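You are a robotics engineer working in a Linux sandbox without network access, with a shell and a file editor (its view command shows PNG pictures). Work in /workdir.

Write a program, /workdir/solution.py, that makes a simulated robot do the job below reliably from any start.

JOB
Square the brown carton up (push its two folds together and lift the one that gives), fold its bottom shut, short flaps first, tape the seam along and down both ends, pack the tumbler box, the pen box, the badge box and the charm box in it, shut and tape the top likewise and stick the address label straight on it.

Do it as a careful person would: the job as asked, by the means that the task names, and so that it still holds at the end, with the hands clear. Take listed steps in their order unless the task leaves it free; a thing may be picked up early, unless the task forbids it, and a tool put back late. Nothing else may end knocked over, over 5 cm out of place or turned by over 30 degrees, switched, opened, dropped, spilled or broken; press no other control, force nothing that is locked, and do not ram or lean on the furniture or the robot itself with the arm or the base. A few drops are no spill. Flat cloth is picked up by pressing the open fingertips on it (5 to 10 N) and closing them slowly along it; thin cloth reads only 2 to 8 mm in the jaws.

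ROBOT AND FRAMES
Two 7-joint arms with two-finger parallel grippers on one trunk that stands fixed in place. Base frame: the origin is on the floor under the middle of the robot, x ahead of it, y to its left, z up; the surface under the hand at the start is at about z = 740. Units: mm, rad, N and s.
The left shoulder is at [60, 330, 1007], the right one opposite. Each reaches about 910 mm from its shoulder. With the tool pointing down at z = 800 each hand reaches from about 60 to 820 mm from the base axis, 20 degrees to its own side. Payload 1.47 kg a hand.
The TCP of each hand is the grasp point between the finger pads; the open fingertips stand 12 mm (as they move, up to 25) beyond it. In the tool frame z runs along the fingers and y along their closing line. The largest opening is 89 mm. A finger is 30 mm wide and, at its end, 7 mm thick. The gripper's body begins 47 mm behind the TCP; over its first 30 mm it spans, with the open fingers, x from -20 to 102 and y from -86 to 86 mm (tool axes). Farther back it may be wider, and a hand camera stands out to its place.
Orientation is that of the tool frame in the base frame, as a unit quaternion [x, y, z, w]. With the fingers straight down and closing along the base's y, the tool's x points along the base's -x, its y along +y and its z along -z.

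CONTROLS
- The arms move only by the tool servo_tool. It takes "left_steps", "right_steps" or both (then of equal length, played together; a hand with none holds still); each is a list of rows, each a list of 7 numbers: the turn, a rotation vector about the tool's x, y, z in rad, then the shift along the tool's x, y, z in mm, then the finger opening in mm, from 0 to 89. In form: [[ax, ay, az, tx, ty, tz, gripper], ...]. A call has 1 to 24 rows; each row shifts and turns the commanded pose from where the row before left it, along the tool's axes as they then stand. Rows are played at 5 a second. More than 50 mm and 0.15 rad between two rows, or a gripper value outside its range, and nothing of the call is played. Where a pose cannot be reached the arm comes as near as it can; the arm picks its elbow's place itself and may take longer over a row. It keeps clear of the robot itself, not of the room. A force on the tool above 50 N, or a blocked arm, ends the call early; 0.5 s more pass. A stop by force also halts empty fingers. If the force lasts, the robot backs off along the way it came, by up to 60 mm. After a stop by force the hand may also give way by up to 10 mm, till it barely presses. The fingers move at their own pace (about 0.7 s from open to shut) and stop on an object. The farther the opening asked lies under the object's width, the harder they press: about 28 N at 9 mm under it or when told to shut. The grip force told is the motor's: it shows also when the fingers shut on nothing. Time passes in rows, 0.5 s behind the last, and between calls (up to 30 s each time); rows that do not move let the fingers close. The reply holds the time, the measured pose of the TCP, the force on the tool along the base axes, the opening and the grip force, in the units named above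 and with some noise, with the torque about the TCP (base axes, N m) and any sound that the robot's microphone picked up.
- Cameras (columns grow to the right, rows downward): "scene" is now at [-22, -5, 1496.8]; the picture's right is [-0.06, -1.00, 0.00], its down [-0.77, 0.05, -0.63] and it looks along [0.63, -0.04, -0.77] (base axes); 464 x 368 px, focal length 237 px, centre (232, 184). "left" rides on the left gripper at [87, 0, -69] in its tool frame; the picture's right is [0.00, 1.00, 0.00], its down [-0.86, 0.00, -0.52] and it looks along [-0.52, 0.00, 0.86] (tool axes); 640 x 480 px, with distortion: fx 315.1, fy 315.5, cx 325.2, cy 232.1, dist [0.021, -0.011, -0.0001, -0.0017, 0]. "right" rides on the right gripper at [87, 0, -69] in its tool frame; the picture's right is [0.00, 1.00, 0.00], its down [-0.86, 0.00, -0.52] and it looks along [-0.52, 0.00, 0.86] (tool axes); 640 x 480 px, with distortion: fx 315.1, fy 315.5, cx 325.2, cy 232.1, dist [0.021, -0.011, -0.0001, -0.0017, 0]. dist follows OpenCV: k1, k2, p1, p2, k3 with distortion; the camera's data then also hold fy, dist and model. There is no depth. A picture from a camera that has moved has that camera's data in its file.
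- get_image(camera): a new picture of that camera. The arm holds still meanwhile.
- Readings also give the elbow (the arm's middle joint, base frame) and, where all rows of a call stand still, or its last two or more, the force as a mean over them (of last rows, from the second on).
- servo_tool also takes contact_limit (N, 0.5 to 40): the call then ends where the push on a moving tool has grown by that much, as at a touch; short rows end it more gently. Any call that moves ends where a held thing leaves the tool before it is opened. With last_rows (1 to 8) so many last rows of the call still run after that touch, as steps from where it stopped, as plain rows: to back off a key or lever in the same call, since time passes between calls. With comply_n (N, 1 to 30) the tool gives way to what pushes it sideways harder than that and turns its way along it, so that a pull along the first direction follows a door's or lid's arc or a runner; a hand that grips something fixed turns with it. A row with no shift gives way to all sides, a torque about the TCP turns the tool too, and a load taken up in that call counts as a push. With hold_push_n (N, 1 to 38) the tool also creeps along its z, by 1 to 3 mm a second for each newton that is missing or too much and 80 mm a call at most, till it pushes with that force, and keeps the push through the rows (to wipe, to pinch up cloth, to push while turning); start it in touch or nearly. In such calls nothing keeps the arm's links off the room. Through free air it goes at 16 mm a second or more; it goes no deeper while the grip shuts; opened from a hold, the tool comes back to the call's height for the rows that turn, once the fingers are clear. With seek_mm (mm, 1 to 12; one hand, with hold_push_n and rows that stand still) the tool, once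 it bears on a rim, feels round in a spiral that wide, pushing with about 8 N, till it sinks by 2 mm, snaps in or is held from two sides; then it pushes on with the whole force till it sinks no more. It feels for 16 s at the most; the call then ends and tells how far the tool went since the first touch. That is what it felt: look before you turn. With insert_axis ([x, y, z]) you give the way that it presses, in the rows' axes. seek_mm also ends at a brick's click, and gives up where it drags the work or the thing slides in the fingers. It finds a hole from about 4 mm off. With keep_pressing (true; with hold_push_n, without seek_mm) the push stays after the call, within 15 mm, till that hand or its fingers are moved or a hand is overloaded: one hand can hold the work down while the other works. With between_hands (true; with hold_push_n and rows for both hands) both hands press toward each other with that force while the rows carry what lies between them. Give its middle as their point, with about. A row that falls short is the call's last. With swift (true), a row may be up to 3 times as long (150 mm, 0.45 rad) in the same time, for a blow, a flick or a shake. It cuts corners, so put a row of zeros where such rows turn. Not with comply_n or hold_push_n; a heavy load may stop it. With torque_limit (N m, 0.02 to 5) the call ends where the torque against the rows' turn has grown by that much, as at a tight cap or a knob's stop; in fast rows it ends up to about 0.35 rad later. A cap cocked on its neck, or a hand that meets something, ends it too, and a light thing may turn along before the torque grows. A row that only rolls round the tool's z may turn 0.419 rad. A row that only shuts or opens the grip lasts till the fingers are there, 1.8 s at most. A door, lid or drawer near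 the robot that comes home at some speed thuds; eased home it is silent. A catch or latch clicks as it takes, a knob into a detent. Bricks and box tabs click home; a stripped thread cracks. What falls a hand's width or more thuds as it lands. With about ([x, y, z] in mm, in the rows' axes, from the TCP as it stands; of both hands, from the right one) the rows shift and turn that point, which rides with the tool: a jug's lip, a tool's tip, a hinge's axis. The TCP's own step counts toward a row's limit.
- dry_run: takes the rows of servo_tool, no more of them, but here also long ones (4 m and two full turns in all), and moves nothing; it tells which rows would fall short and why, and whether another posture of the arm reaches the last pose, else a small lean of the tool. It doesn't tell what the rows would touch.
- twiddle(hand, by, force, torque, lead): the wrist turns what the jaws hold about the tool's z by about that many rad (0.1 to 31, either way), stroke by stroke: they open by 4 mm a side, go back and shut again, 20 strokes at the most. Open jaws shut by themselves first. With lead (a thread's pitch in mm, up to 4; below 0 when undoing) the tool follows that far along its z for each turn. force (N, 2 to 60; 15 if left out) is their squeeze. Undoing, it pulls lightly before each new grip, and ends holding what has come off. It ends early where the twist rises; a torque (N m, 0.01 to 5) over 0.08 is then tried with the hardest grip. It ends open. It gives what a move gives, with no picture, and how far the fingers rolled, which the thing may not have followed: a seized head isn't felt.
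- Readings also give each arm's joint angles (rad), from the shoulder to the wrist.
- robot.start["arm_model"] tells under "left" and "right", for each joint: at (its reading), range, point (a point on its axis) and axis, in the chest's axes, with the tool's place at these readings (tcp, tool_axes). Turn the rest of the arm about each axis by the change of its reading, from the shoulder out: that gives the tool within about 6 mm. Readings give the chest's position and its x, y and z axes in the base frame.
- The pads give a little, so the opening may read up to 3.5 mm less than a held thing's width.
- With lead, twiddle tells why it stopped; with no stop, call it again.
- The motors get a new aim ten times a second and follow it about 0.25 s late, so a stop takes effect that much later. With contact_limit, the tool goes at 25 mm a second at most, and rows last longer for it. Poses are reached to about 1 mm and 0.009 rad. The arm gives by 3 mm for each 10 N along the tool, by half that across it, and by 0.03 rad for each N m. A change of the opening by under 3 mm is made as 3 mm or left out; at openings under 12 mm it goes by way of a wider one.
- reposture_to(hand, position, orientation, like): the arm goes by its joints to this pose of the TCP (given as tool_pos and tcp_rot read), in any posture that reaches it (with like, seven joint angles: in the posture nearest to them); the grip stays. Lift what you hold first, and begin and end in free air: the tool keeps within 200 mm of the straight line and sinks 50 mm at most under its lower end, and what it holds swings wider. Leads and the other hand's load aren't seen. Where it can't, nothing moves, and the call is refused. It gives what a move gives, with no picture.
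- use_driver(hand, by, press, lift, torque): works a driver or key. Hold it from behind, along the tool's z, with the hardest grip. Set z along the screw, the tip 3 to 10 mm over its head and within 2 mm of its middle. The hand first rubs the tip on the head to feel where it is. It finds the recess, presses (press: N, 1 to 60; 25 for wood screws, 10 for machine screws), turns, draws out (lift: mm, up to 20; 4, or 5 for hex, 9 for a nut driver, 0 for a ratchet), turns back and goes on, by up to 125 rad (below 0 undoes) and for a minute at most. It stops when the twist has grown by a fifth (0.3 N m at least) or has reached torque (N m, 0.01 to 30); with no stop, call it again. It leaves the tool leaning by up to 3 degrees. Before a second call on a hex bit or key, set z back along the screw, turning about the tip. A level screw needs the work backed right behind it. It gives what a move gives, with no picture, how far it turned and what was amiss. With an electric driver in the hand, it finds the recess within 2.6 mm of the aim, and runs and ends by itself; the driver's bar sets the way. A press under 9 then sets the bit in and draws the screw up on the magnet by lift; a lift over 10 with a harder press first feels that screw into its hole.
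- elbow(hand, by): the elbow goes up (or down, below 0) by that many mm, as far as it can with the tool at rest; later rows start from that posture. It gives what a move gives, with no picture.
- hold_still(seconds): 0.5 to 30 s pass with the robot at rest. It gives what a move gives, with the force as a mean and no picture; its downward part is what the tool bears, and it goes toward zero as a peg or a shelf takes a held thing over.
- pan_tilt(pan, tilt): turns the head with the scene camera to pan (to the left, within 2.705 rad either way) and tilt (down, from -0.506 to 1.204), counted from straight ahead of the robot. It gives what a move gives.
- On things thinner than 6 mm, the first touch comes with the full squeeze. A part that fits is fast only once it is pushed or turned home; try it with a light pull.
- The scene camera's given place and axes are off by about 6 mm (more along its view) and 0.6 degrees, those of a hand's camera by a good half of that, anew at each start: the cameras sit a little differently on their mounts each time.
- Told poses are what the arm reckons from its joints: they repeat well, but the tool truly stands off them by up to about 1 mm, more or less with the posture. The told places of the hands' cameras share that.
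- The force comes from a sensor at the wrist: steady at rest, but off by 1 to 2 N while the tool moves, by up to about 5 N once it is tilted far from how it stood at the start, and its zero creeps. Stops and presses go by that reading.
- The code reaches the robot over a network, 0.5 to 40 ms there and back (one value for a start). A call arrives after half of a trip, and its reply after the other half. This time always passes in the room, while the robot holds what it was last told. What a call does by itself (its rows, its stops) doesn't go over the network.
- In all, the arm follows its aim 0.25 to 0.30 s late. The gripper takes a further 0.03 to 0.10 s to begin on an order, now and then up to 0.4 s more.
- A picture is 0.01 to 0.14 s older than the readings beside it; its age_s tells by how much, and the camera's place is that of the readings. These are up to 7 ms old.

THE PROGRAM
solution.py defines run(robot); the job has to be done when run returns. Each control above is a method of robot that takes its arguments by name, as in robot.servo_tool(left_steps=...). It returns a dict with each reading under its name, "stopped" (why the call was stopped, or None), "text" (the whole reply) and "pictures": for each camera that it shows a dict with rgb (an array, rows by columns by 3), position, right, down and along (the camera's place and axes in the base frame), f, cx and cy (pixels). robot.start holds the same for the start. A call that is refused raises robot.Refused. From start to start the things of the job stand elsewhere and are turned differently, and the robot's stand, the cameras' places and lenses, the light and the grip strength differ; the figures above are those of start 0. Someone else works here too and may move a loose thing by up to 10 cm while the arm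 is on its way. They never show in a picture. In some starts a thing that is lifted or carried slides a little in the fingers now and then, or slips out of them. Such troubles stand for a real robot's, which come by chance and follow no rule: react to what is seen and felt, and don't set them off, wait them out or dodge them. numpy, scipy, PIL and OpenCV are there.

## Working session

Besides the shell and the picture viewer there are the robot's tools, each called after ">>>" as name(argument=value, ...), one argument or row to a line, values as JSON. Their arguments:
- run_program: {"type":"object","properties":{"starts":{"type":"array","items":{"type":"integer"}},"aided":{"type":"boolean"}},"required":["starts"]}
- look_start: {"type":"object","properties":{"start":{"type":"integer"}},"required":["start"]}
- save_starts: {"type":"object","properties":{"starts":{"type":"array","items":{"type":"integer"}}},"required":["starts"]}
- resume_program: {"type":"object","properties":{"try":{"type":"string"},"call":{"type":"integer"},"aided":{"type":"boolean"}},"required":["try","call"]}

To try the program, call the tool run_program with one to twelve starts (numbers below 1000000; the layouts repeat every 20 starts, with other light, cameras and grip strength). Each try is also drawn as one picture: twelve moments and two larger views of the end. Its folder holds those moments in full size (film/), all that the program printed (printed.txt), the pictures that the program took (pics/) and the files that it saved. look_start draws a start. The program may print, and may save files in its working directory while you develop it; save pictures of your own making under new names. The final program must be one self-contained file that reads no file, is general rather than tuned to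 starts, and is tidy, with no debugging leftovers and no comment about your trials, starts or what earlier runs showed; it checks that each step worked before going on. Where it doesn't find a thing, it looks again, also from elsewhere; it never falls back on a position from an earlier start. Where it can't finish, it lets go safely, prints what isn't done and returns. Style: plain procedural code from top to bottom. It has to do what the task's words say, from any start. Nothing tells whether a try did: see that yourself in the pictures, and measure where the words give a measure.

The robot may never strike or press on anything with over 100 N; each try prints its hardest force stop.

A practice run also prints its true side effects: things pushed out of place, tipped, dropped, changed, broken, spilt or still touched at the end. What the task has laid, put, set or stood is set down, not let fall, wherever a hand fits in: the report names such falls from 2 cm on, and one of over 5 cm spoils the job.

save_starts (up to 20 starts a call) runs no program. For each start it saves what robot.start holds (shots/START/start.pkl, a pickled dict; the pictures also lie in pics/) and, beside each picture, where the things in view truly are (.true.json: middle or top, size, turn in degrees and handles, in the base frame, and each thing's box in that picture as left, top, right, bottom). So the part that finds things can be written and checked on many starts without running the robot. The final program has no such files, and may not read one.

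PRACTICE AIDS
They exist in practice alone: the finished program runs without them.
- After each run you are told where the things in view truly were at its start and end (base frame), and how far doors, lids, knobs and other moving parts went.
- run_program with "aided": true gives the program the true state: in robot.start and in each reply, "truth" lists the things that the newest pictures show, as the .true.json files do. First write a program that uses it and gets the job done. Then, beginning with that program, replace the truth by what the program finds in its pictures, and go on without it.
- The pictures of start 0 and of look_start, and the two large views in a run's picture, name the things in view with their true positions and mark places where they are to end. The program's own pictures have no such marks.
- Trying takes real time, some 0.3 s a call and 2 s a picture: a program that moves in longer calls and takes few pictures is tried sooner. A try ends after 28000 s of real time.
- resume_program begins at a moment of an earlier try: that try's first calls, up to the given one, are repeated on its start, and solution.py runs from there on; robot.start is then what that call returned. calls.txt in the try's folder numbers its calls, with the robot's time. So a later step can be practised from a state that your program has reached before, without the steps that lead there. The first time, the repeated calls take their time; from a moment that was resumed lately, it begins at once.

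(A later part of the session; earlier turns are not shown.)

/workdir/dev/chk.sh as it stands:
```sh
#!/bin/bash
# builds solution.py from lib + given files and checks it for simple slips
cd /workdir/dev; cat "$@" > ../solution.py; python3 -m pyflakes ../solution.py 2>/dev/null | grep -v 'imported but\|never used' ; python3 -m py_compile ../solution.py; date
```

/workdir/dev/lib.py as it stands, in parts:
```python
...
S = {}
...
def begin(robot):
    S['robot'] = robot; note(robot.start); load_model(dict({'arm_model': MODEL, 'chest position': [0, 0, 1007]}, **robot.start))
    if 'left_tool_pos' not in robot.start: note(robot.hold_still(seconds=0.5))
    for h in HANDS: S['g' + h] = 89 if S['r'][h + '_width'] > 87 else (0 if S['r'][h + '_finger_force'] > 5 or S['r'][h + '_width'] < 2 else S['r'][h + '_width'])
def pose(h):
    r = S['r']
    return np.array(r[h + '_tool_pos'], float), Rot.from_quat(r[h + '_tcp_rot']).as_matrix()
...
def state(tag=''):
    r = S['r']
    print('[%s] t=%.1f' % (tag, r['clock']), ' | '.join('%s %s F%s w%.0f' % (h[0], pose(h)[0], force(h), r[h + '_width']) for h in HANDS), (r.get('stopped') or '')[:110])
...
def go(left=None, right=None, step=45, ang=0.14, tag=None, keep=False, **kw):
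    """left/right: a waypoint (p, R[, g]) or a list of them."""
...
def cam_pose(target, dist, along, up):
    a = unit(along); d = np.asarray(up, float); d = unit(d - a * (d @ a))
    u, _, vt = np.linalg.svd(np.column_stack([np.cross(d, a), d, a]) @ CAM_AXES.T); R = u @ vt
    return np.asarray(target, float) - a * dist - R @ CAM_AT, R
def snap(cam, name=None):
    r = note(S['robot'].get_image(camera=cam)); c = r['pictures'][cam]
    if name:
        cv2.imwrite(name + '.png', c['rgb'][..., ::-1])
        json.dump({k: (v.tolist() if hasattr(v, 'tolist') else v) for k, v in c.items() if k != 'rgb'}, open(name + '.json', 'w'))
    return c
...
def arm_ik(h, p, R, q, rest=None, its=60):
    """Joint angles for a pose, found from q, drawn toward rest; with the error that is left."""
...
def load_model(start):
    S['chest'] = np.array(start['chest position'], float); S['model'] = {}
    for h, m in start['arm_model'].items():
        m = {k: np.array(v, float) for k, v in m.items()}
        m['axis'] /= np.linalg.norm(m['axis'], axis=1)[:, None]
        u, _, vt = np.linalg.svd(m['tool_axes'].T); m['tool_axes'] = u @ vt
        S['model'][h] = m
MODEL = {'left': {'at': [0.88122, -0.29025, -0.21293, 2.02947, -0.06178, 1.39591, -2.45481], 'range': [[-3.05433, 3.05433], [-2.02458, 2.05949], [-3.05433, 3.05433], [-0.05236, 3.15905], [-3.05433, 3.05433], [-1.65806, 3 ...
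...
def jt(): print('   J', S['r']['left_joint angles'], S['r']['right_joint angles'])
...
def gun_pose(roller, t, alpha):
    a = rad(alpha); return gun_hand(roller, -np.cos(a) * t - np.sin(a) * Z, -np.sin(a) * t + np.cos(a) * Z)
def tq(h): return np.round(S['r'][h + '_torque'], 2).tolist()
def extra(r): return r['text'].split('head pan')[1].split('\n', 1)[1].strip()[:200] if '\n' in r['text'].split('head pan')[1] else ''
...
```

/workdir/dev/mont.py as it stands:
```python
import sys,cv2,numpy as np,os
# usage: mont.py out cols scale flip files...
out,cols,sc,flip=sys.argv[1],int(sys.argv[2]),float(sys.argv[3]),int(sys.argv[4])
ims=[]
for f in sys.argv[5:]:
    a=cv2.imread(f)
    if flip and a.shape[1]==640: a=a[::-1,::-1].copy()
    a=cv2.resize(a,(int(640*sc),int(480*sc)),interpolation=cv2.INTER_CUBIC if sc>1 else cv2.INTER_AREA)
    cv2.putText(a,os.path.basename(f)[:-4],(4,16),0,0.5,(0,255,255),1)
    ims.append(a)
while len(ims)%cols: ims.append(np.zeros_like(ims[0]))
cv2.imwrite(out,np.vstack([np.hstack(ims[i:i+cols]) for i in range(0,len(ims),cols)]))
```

View /workdir/tmp/a.png

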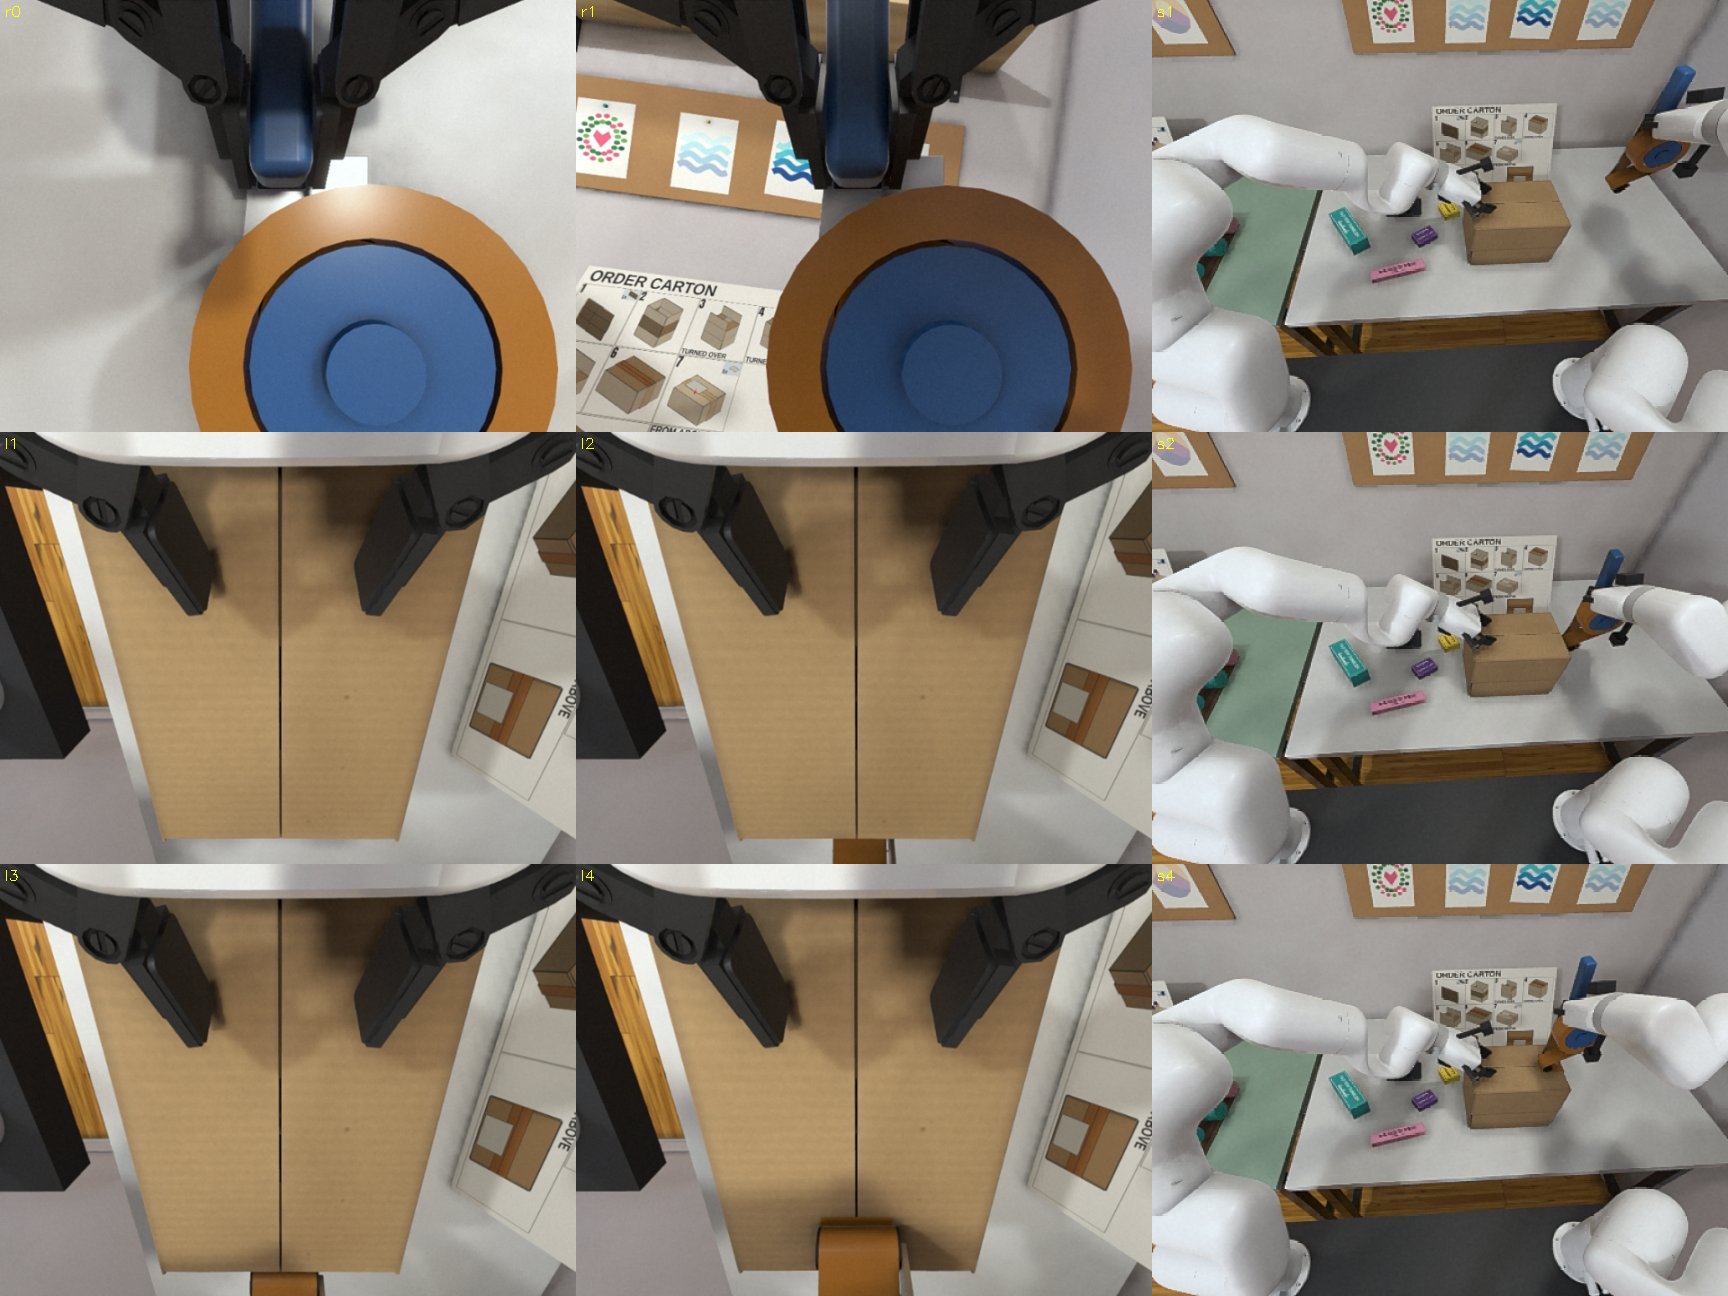

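```bash
cd /workdir; ls -la --time-style=full-iso runs/018_start0/pics | head -20; ls runs/018_start0/pics | wc -l; ls -la --time-style=full-iso runs/018_start0 | head -30;  ls -la --time-style=full-iso runs/019_start0 | head -40; tail -3 runs/019_start0/calls.txt
```

```text
total 1112
drwxr-xr-x 2 agent agent   4096 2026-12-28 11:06:49.980005542 +0000 .
drwxr-xr-x 4 agent agent   4096 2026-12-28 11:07:58.955386776 +0000 ..
-rw-r--r-- 1 agent agent    195 1970-01-01 00:00:00.000000000 +0000 126_scene.json
-rw-r--r-- 1 agent agent 242605 1970-01-01 00:00:00.000000000 +0000 126_scene.png
-rw-r--r-- 1 agent agent    196 1970-01-01 00:00:00.000000000 +0000 142_scene.json
-rw-r--r-- 1 agent agent 245404 1970-01-01 00:00:00.000000000 +0000 142_scene.png
-rw-r--r-- 1 agent agent    195 1970-01-01 00:00:00.000000000 +0000 156_scene.json
-rw-r--r-- 1 agent agent 243399 1970-01-01 00:00:00.000000000 +0000 156_scene.png
-rw-r--r-- 1 agent agent    275 1970-01-01 00:00:00.000000000 +0000 157_left.json
-rw-r--r-- 1 agent agent 375789 1970-01-01 00:00:00.000000000 +0000 157_left.png
8
total 2356
drwxr-xr-x  4 agent agent    4096 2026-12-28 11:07:58.955386776 +0000 .
drwxr-xr-x 20 agent agent    4096 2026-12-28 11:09:20.771389766 +0000 ..
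-rw-r--r--  1 agent agent    2706 1970-01-01 00:00:00.000000000 +0000 calls.txt
drwxr-xr-x  2 agent agent    4096 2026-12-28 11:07:58.927386775 +0000 film
-rw-r--r--  1 agent agent 1183188 1970-01-01 00:00:00.000000000 +0000 film.png
-rw-r--r--  1 agent agent     277 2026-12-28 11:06:50.010805960 +0000 l3.json
-rw-r--r--  1 agent agent  413468 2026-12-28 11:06:50.007384256 +0000 l3.png
drwxr-xr-x  2 agent agent    4096 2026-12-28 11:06:49.980005542 +0000 pics
-rw-r--r--  1 agent agent    8135 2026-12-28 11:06:47.727979836 +0000 printed.txt
-rw-r--r--  1 agent agent     195 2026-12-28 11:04:19.445093355 +0000 s1.json
-rw-r--r--  1 agent agent  245843 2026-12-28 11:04:19.439378753 +0000 s1.png
-rw-r--r--  1 agent agent     196 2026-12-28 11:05:28.979729530 +0000 s2.json
-rw-r--r--  1 agent agent  250493 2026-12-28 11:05:28.975381294 +0000 s2.png
-rw-r--r--  1 agent agent     195 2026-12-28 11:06:48.740543216 +0000 s3.json
-rw-r--r--  1 agent agent  248836 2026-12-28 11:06:48.735384209 +0000 s3.png
-rw-r--r--  1 agent agent   14521 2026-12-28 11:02:55.860446217 +0000 solution.py
total 4828
drwxr-xr-x  4 agent agent    4096 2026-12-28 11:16:37.895405743 +0000 .
drwxr-xr-x 20 agent agent    4096 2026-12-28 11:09:20.771389766 +0000 ..
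-rw-r--r--  1 agent agent    3390 1970-01-01 00:00:00.000000000 +0000 calls.txt
drwxr-xr-x  2 agent agent    4096 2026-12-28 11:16:37.883405742 +0000 film
-rw-r--r--  1 agent agent 1246816 1970-01-01 00:00:00.000000000 +0000 film.png
-rw-r--r--  1 agent agent     279 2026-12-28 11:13:26.956186920 +0000 l0.json
-rw-r--r--  1 agent agent  407891 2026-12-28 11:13:26.951398764 +0000 l0.png
-rw-r--r--  1 agent agent     278 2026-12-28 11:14:20.576308694 +0000 l1.json
-rw-r--r--  1 agent agent  401003 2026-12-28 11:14:20.571400724 +0000 l1.png
-rw-r--r--  1 agent agent     278 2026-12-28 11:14:32.359311212 +0000 l2.json
-rw-r--r--  1 agent agent  400054 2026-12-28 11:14:32.355401154 +0000 l2.png
-rw-r--r--  1 agent agent     277 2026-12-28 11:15:01.866231893 +0000 l3.json
-rw-r--r--  1 agent agent  401713 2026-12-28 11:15:01.863402233 +0000 l3.png
-rw-r--r--  1 agent agent     277 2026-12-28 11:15:26.449192678 +0000 l4.json
-rw-r--r--  1 agent agent  404353 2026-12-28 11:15:26.447403131 +0000 l4.png
drwxr-xr-x  2 agent agent    4096 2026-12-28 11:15:27.036652013 +0000 pics
-rw-r--r--  1 agent agent    4628 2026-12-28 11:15:27.052457582 +0000 printed.txt
-rw-r--r--  1 agent agent     279 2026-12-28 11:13:48.095094891 +0000 r0.json
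-rw-r--r--  1 agent agent  396187 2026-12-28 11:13:48.091399537 +0000 r0.png
-rw-r--r--  1 agent agent     276 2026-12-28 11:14:19.639400690 +0000 r1.json
-rw-r--r--  1 agent agent  435506 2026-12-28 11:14:19.635400689 +0000 r1.png
-rw-r--r--  1 agent agent     195 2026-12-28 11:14:21.117154402 +0000 s1.json
-rw-r--r--  1 agent agent  249020 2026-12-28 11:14:21.115400744 +0000 s1.png
-rw-r--r--  1 agent agent     195 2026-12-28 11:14:32.905309550 +0000 s2.json
-rw-r--r--  1 agent agent  247834 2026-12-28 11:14:32.903401174 +0000 s2.png
-rw-r--r--  1 agent agent     194 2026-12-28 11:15:27.052457582 +0000 s4.json
-rw-r--r--  1 agent agent  249090 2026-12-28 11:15:27.047403153 +0000 s4.png
-rw-r--r--  1 agent agent   15052 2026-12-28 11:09:20.776123344 +0000 solution.py
153 234.5 s servo_tool
154 234.6 s get_image
155 234.6 s get_image
```

```bash
cd /workdir/dev; cat > e16.py <<'EOF'
def run(robot):
    begin(robot); state('begin')
    c = np.array([485.7, -241, 928.5]); t = Y
    S['cmdright'] = gun_pose(c - 75 * t + 6 * Z, t, 84)[:2]; S['gright'] = 0; S['gleft'] = 76
    def roll(s, dz, a, step=8):
        r = go(right=gun_pose(c + s * t + dz * Z, t, a), keep=True, step=step, ang=0.06, tag='s %d dz %d a %d' % (s, dz, a)); print('     ', tq('right'), extra(r))
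    for s in (-50, -25, 0): roll(s, 6, 84)
    snap('left', 'l0')
    p, R = pose('left'); go(left=[(p + [0, 0, 12], R), (p + [0, 60, 40], R)], step=10, tag='left off'); snap('left', 'l1')
    go(left=cam_pose(c + 110 * t, 330, [-0.35, -0.85, -0.25], Z), tag='left away'); jt(); snap('left', 'l2')
    for s, a in ((30, 74), (60, 64), (90, 54), (110, 44), (122, 40)): roll(s, 6, a)
    snap('left', 'l3'); snap('scene', 's3')
    for s, dz in ((128, 5), (132, 0), (134, -6), (134, -15), (134, -30), (134, -45)): roll(s, dz, 40, 5)
    snap('left', 'l4'); snap('scene', 's4')
    for a in (46, 52, 58, 64): roll(134, -45, a)
    snap('left', 'l5'); snap('scene', 's5')
    for s in (140, 150, 170): roll(s, -45, 64, 5)
    snap('left', 'l6'); snap('scene', 's6')
EOF
./chk.sh lib.py e16.py; python3 - <<'EOF'
exec(open('/workdir/dev/lib.py').read())
load_model({'arm_model':MODEL,'chest position':[0,0,1007]})
c = np.array([485.7, -241, 928.5]); t = Y
p,R=cam_pose(c + 110 * t, 330, [-0.35, -0.85, -0.25], Z); print(p,R, p-247*R[:,2])
print(arm_ik('left',p,R,[0.239, 0.401, 0.546, 1.902, 1.218, 0.529, -1.881]))
p,R,g=gun_pose(c+134*t-45*Z,t,40); print(p,p-247*R[:,2])
EOF
```

```text
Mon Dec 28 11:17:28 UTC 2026
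[ 564.8   61.2 1025.1] [[ 0.3  0.9 -0.3]
 [ 0.7 -0.4 -0.6]
 [-0.7  0.  -0.7]] [ 629.7  218.7 1204. ]
(array([0.2, 0.4, 0.1, 1.5, 0.7, 1.4, 1.2]), np.float64(0.06203320441965561))
[ 484.7   14.7 1029.4] [ 270.8  109.3 1108.7]
```

```bash
cd /workdir/dev; sed -i 's|cam_pose(c + 110 \* t, 330, \[-0.35, -0.85, -0.25\], Z)|cam_pose(c + 110 * t, 390, [-0.38, -0.9, -0.15], Z)|' e16.py; ./chk.sh lib.py e16.py; python3 - <<'EOF'
exec(open('/workdir/dev/lib.py').read())
load_model({'arm_model':MODEL,'chest position':[0,0,1007]})
c = np.array([485.7, -241, 928.5]); t = Y
p,R=cam_pose(c + 110 * t, 390, [-0.38, -0.9, -0.15], Z); print(p,R, p-247*R[:,2])
print(arm_ik('left',p,R,[0.239, 0.401, 0.546, 1.902, 1.218, 0.529, -1.881]))
EOF
```

```text
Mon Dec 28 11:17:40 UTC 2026
[ 593.3  123.9 1010.1] [[ 0.2  0.9 -0.3]
 [ 0.6 -0.4 -0.7]
 [-0.8  0.  -0.6]] [ 667.   298.4 1168.6]
(array([0. , 0.5, 0. , 1.4, 0.8, 1.6, 1.1]), np.float64(0.011522664238283683))
```

>>> resume_program(
  try="019_start0",
  call=153,
)

```text
start 0: the program ran to its end; ended at 270 s after 34 calls; force stops 0; side effects: oc gun is still touched; picture: runs/020_start0/film.png
truly, at the start (base frame, mm): brown carton middle [440.0, -160.0, 742.0], turned -90.0 degrees; tumbler box middle [538.0, 242.0, 768.0], turned -148.0 degrees; brown carton inside top [395.0, -160.0, 828.0], turned -90.0 degrees; pen box middle [388.0, 87.0, 752.0], turned -77.0 degrees; badge box middle [618.0, -77.0, 755.0], turned 21.0 degrees; charm box middle [511.0, 8.0, 752.0], turned 122.0 degrees; address label middle [650.0, 75.0, 830.0], turned -90.0 degrees; brown carton back bottom flap middle [346.0, -330.0, 752.0], turned to 0.0 degrees (shut 90.0, open 0.0); brown carton back wall middle [440.0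, -330.0, 752.0], turned to 178.0 degrees (shut 90.0, open 0.0); brown carton front bottom flap middle [346.0, -160.0, 742.0], turned to 0.0 degrees (shut 90.0, open 0.0); brown carton left bottom flap middle [350.0, -125.0, 749.0], turned to 0.0 degrees (shut 90.0, open 0.0); brown carton left wall middle [440.0, -125.0, 749.0], turned to 2.0 degrees (shut 90.0, open 0.0); brown carton back top flap middle [534.0, -330.0, 752.0], turned to 0.0 degrees (shut 90.0, open 0.0); brown carton front top flap middle [534.0, -160.0, 742.0], turned to 0.0 degrees (shut 90.0, open 0.0); brown carton left top flap middle [530.0, -125.0, 749.0], turned to 0.0 degrees (shut 90.0, open 0.0); label block middle [650.0, 75.0, 785.0], turned -90.0 degrees
truly, at the end (base frame, mm): brown carton middle [399.0, -250.0, 876.0], turned -90.0 degrees; tumbler box middle [538.0, 242.0, 768.0], turned -148.0 degrees; brown carton inside top [486.0, -249.0, 921.0], turned -90.0 degrees; pen box middle [388.0, 87.0, 752.0], turned -77.0 degrees; badge box middle [618.0, -77.0, 755.0], turned 21.0 degrees; charm box middle [511.0, 8.0, 752.0], turned 122.0 degrees; address label middle [650.0, 75.0, 830.0], turned -90.0 degrees; blue tape gun middle [487.0, -54.0, 1040.0], turned -90.0 degrees; brown carton left bottom flap middle [486.0, -171.0, 923.0], turned to 90.0 degrees (shut 90.0, open 0.0); brown carton left wall middle [486.0, -128.0, 876.0], turned to 89.9 degrees (shut 90.0, open 0.0); label block middle [650.0, 75.0, 785.0], turned -90.0 degrees; brown carton front bottom flap middle [442.0, -250.0, 927.0], turned to 90.2 degrees (shut 90.0, open 0.0); brown carton back bottom flap middle [530.0, -249.0, 927.0], turned to 90.2 degrees (shut 90.0, open 0.0); brown carton left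 top flap middle [486.0, -128.0, 787.0], turned to -0.0 degrees (shut 90.0, open 0.0); brown carton back wall middle [573.0, -249.0, 876.0], turned to 90.1 degrees (shut 90.0, open 0.0); brown carton front top flap middle [400.0, -250.0, 783.0], turned to 1.0 degrees (shut 90.0, open 0.0)
truly, parts that move: brown carton back bottom flap turns from 90 (shut) to 0 (open) degrees: 0 at the start, 0 to 90.3 on the way, 90.2 at the end; brown carton back wall turns from 90 (shut) to 0 (open) degrees: 178 at the start, 90 to 178 on the way, 90.1 at the end; brown carton front bottom flap turns from 90 (shut) to 0 (open) degrees: 0 at the start, 0 to 90.3 on the way, 90.2 at the end; brown carton left bottom flap turns from 90 (shut) to 0 (open) degrees: 0 at the start, 0 to 90 on the way, 90 at the end; brown carton left wall turns from 90 (shut) to 0 (open) degrees: 2 at the start, 2 to 90 on the way, 89.9 at the end; brown carton back top flap turns from 90 (shut) to 0 (open) degrees: 0 at the start, 0 to 1.6 on the way, 1.4 at the end; brown carton front top flap turns from 90 (shut) to 0 (open) degrees: 0 at the start, 0 to 1.4 on the way, 1 at the end; brown carton left top flap turns from 90 (shut) to 0 (open) degrees: 0 at the start, 0 to 0 on the way, -0 at the end
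1.8 l [ 593.1  123.9 1010.5] F[-0.3  0.2  0.2] w76 | r [ 484.   -67.1 1111.6] F[-1.2 -0.9 -1.6] w22 
      [0.06, -0.03, 0.12] heard: rip, rip
   short right [-0.9  0.9  6.2] 0.6 [0.902, -0.033, 0.136, 2.093, -1.316, 1.279, -2.012] 83]
[s 110 dz 6 a 44] t=253.8 l [ 593.2  123.8 1010.5] F[-0.2  0.   0.3] w76 | r [ 483.8  -18.9 1094.7] F[-1.  -0.9 -2.4] w22 
      [0.05, -0.07, 0.14] 
[s 122 dz 6 a 40] t=255.0 l [ 593.2  123.8 1010.5] F[-0.2  0.1  0.2] w76 | r [ 483.6    3.9 1086.4] F[-0.7 -0.8 -3.9] w22 
      [0.3, -0.01, 0.15] 
[s 128 dz 5 a 40] t=256.0 l [ 593.2  123.9 1010.5] F[-0.2  0.1  0.3] w76 | r [ 483.9    9.2 1085.4] F[-0.7 -0.8 -4. ] w22 
      [0.3, -0.04, 0.13] 
[s 132 dz 0 a 40] t=256.9 l [ 593.2  123.9 1010.4] F[-0.2  0.1  0.3] w76 | r [ 483.6   13.8 1081. ] F[-0.8 -0.8 -4.2] w22 
      [0.29, -0.05, 0.14] 
[s 134 dz -6 a 40] t=257.9 l [ 593.2  123.9 1010.5] F[-0.3  0.1  0.3] w76 | r [ 483.3   15.7 1073.9] F[-0.9 -0.9 -4. ] w22 
      [0.3, -0.01, 0.15] 
[s 134 dz -15 a 40] t=258.9 l [ 593.2  123.9 1010.4] F[-0.3  0.1  0.3] w76 | r [ 483.6   16.  1065.5] F[-0.8 -0.5 -4. ] w22 
      [0.33, -0.03, 0.13] 
[s 134 dz -30 a 40] t=260.0 l [ 593.2  123.9 1010.4] F[-0.3  0.   0.3] w76 | r [ 483.5   15.1 1051. ] F[-0.8 -0.3 -4. ] w22 
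      [0.36, -0.03, 0.12] 
[s 134 dz -45 a 40] t=261.2 l [ 593.2  123.9 1010.4] F[-0.2  0.   0.3] w76 | r [ 483.4   15.2 1035.6] F[-0.8 -0.4 -3.9] w22 
      [0.35, 0.0, 0.13] 
[s 134 dz -45 a 46] t=262.4 l [ 593.3  123.9 1010.4] F[-0.4  0.2  0.3] w76 | r [ 483.3   -0.6 1047. ] F[-0.4 -0.6 -4. ] w22 
      [0.28, 0.0, 0.07] 
[s 134 dz -45 a 52] t=263.6 l [ 593.2  123.9 1010.4] F[-0.3  0.2  0.1] w76 | r [ 483.5  -18.  1058.2] F[-0.8 -0.1 -3.9] w22 
      [0.32, -0.03, 0.09] 
[s 134 dz -45 a 58] t=264.9 l [ 593.3  123.9 1010.4] F[-0.2  0.1  0.3] w76 | r [ 483.6  -35.  1065.9] F[-1.1 -0.3 -4.5] w22 
      [0.24, -0.06, 0.08] 
[s 134 dz -45 a 64] t=266.1 l [ 593.3  123.9 1010.4] F[-0.2  0.   0.1] w76 | r [ 484.4  -54.9 1072.8] F[-0.9 -0.6 -4.2] w22 
      [0.23, -0.06, 0.09] 
[s 140 dz -45 a 64] t=267.1 l [ 593.2  123.9 1010.4] F[-0.4 -0.1  0. ] w76 | r [ 484.1  -48.  1072.5] F[-0.8 -0.7 -4.1] w22 
      [0.24, -0.05, 0.11] 
[s 150 dz -45 a 64] t=268.1 l [ 593.2  123.9 1010.4] F[-0.2  0.   0.2] w76 | r [ 483.8  -38.1 1072.7] F[-0.6 -0.8 -4.2] w22 
      [0.25, -0.04, 0.12] 
[s 170 dz -45 a 64] t=269.6 l [ 593.2  123.9 1010.4] F[-0.2  0.1  0.1] w76 | r [ 483.3  -18.2 1073.1] F[-0.7 -0.7 -3.9] w22 
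      [0.26, -0.02, 0.12]
```

```bash
cd /workdir; cut -c1-190 runs/020_start0/printed.txt | head -30; cd runs/020_start0; python3 ../../dev/mont.py ../../tmp/a.png 3 0.9 1 l0.png l1.png l2.png l3.png l4.png l5.png l6.png s5.png s6.png
```

```text
[begin] t=234.5 l [ 487.8 -160.5  948.7] F[ 0.4 -2.  15.8] w78 | r [ 484.5 -329.1 1129.8] F[-1.4 -1.6  4.7] w22 
[s -50 dz 6 a 84] t=235.9 l [ 487.8 -160.5  948.7] F[ 0.4 -2.1 15.7] w78 | r [ 484.2 -304.4 1129.8] F[-0.5 -1.8  4.6] w22 
      [0.07, -0.01, 0.12] heard: rip
[s -25 dz 6 a 84] t=237.2 l [ 487.8 -160.5  948.7] F[ 0.4 -2.  15.7] w78 | r [ 484.4 -278.9 1129.8] F[-1.1 -2.1  6.7] w22 
      [0.05, 0.03, 0.11] heard: rip
[s 0 dz 6 a 84] t=238.6 l [ 487.8 -160.5  948.7] F[ 0.2 -2.  15.7] w78 | r [ 484.8 -254.2 1129.8] F[-0.7 -1.8  6. ] w22 
      [0.08, 0.02, 0.12] heard: rip
   short left [ -1.5 -42.4 -34.3] 1.1 [0.211, 0.349, 0.534, 1.943, 1.204, 0.572, -1.855] 83]
stopped in row 4 (left hand): the held thing left the tool; the commanded pose is now the measured one
[left off] t=240.4 l [ 486.3 -142.9  954.4] F[-0.2 -0.1  0.2] w76 | r [ 485.1 -253.7 1129.7] F[-0.9 -0.7 -2.8] w22 stopped in row 4 (left hand): the held thing left the tool; the commanded p
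[left away] t=245.2 l [ 592.9  123.5 1010.2] F[-0.4  0.3  0. ] w76 | r [ 485.4 -254.1 1129.6] F[-1.  -1.  -4.1] w22 
   J [0.023, 0.506, 0.038, 1.408, 0.787, 1.595, 1.103] [0.764, -0.833, -0.435, 2.608, -1.335, 0.613, -2.021]
   short right [0.4 1.3 5.9] 0.5 [0.801, -0.654, -0.234, 2.517, -1.311, 0.766, -1.962] 83]
[s 30 dz 6 a 74] t=247.4 l [ 593.2  123.9 1010.5] F[-0.3  0.1  0.4] w76 | r [ 485.1 -190.4 1129.4] F[-1.  -0.9 -2.1] w22 
      [0.13, -0.09, 0.11] 
   short right [-0.6  0.8  5.6] 0.4 [0.836, -0.456, -0.073, 2.393, -1.29, 0.932, -1.948] 83]
heard: rip
[s 60 dz 6 a 64] t=249.7 l [ 593.2  124.  1010.5] F[-0.2  0.   0.4] w76 | r [ 484.1 -128.3 1122.9] F[-1.2 -0.5 -0.6] w22 
      [0.11, -0.06, 0.12] heard: rip
   short right [-0.7  1.1  6.1] 0.5 [0.867, -0.232, 0.056, 2.234, -1.286, 1.115, -1.962] 83]
heard: rip, rip
[s 90 dz 6 a 54] t=251.8 l [ 593.1  123.9 1010.5] F[-0.3  0.2  0.2] w76 | r [ 484.   -67.1 1111.6] F[-1.2 -0.9 -1.6] w22 
      [0.06, -0.03, 0.12] heard: rip, rip
   short right [-0.9  0.9  6.2] 0.6 [0.902, -0.033, 0.136, 2.093, -1.316, 1.279, -2.012] 83]
[s 110 dz 6 a 44] t=253.8 l [ 593.2  123.8 1010.5] F[-0.2  0.   0.3] w76 | r [ 483.8  -18.9 1094.7] F[-1.  -0.9 -2.4] w22 
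      [0.05, -0.07, 0.14] 
[s 122 dz 6 a 40] t=255.0 l [ 593.2  123.8 1010.5] F[-0.2  0.1  0.2] w76 | r [ 483.6    3.9 1086.4] F[-0.7 -0.8 -3.9] w22 
      [0.3, -0.01, 0.15] 
[s 128 dz 5 a 40] t=256.0 l [ 593.2  123.9 1010.5] F[-0.2  0.1  0.3] w76 | r [ 483.9    9.2 1085.4] F[-0.7 -0.8 -4. ] w22 
      [0.3, -0.04, 0.13] 
```

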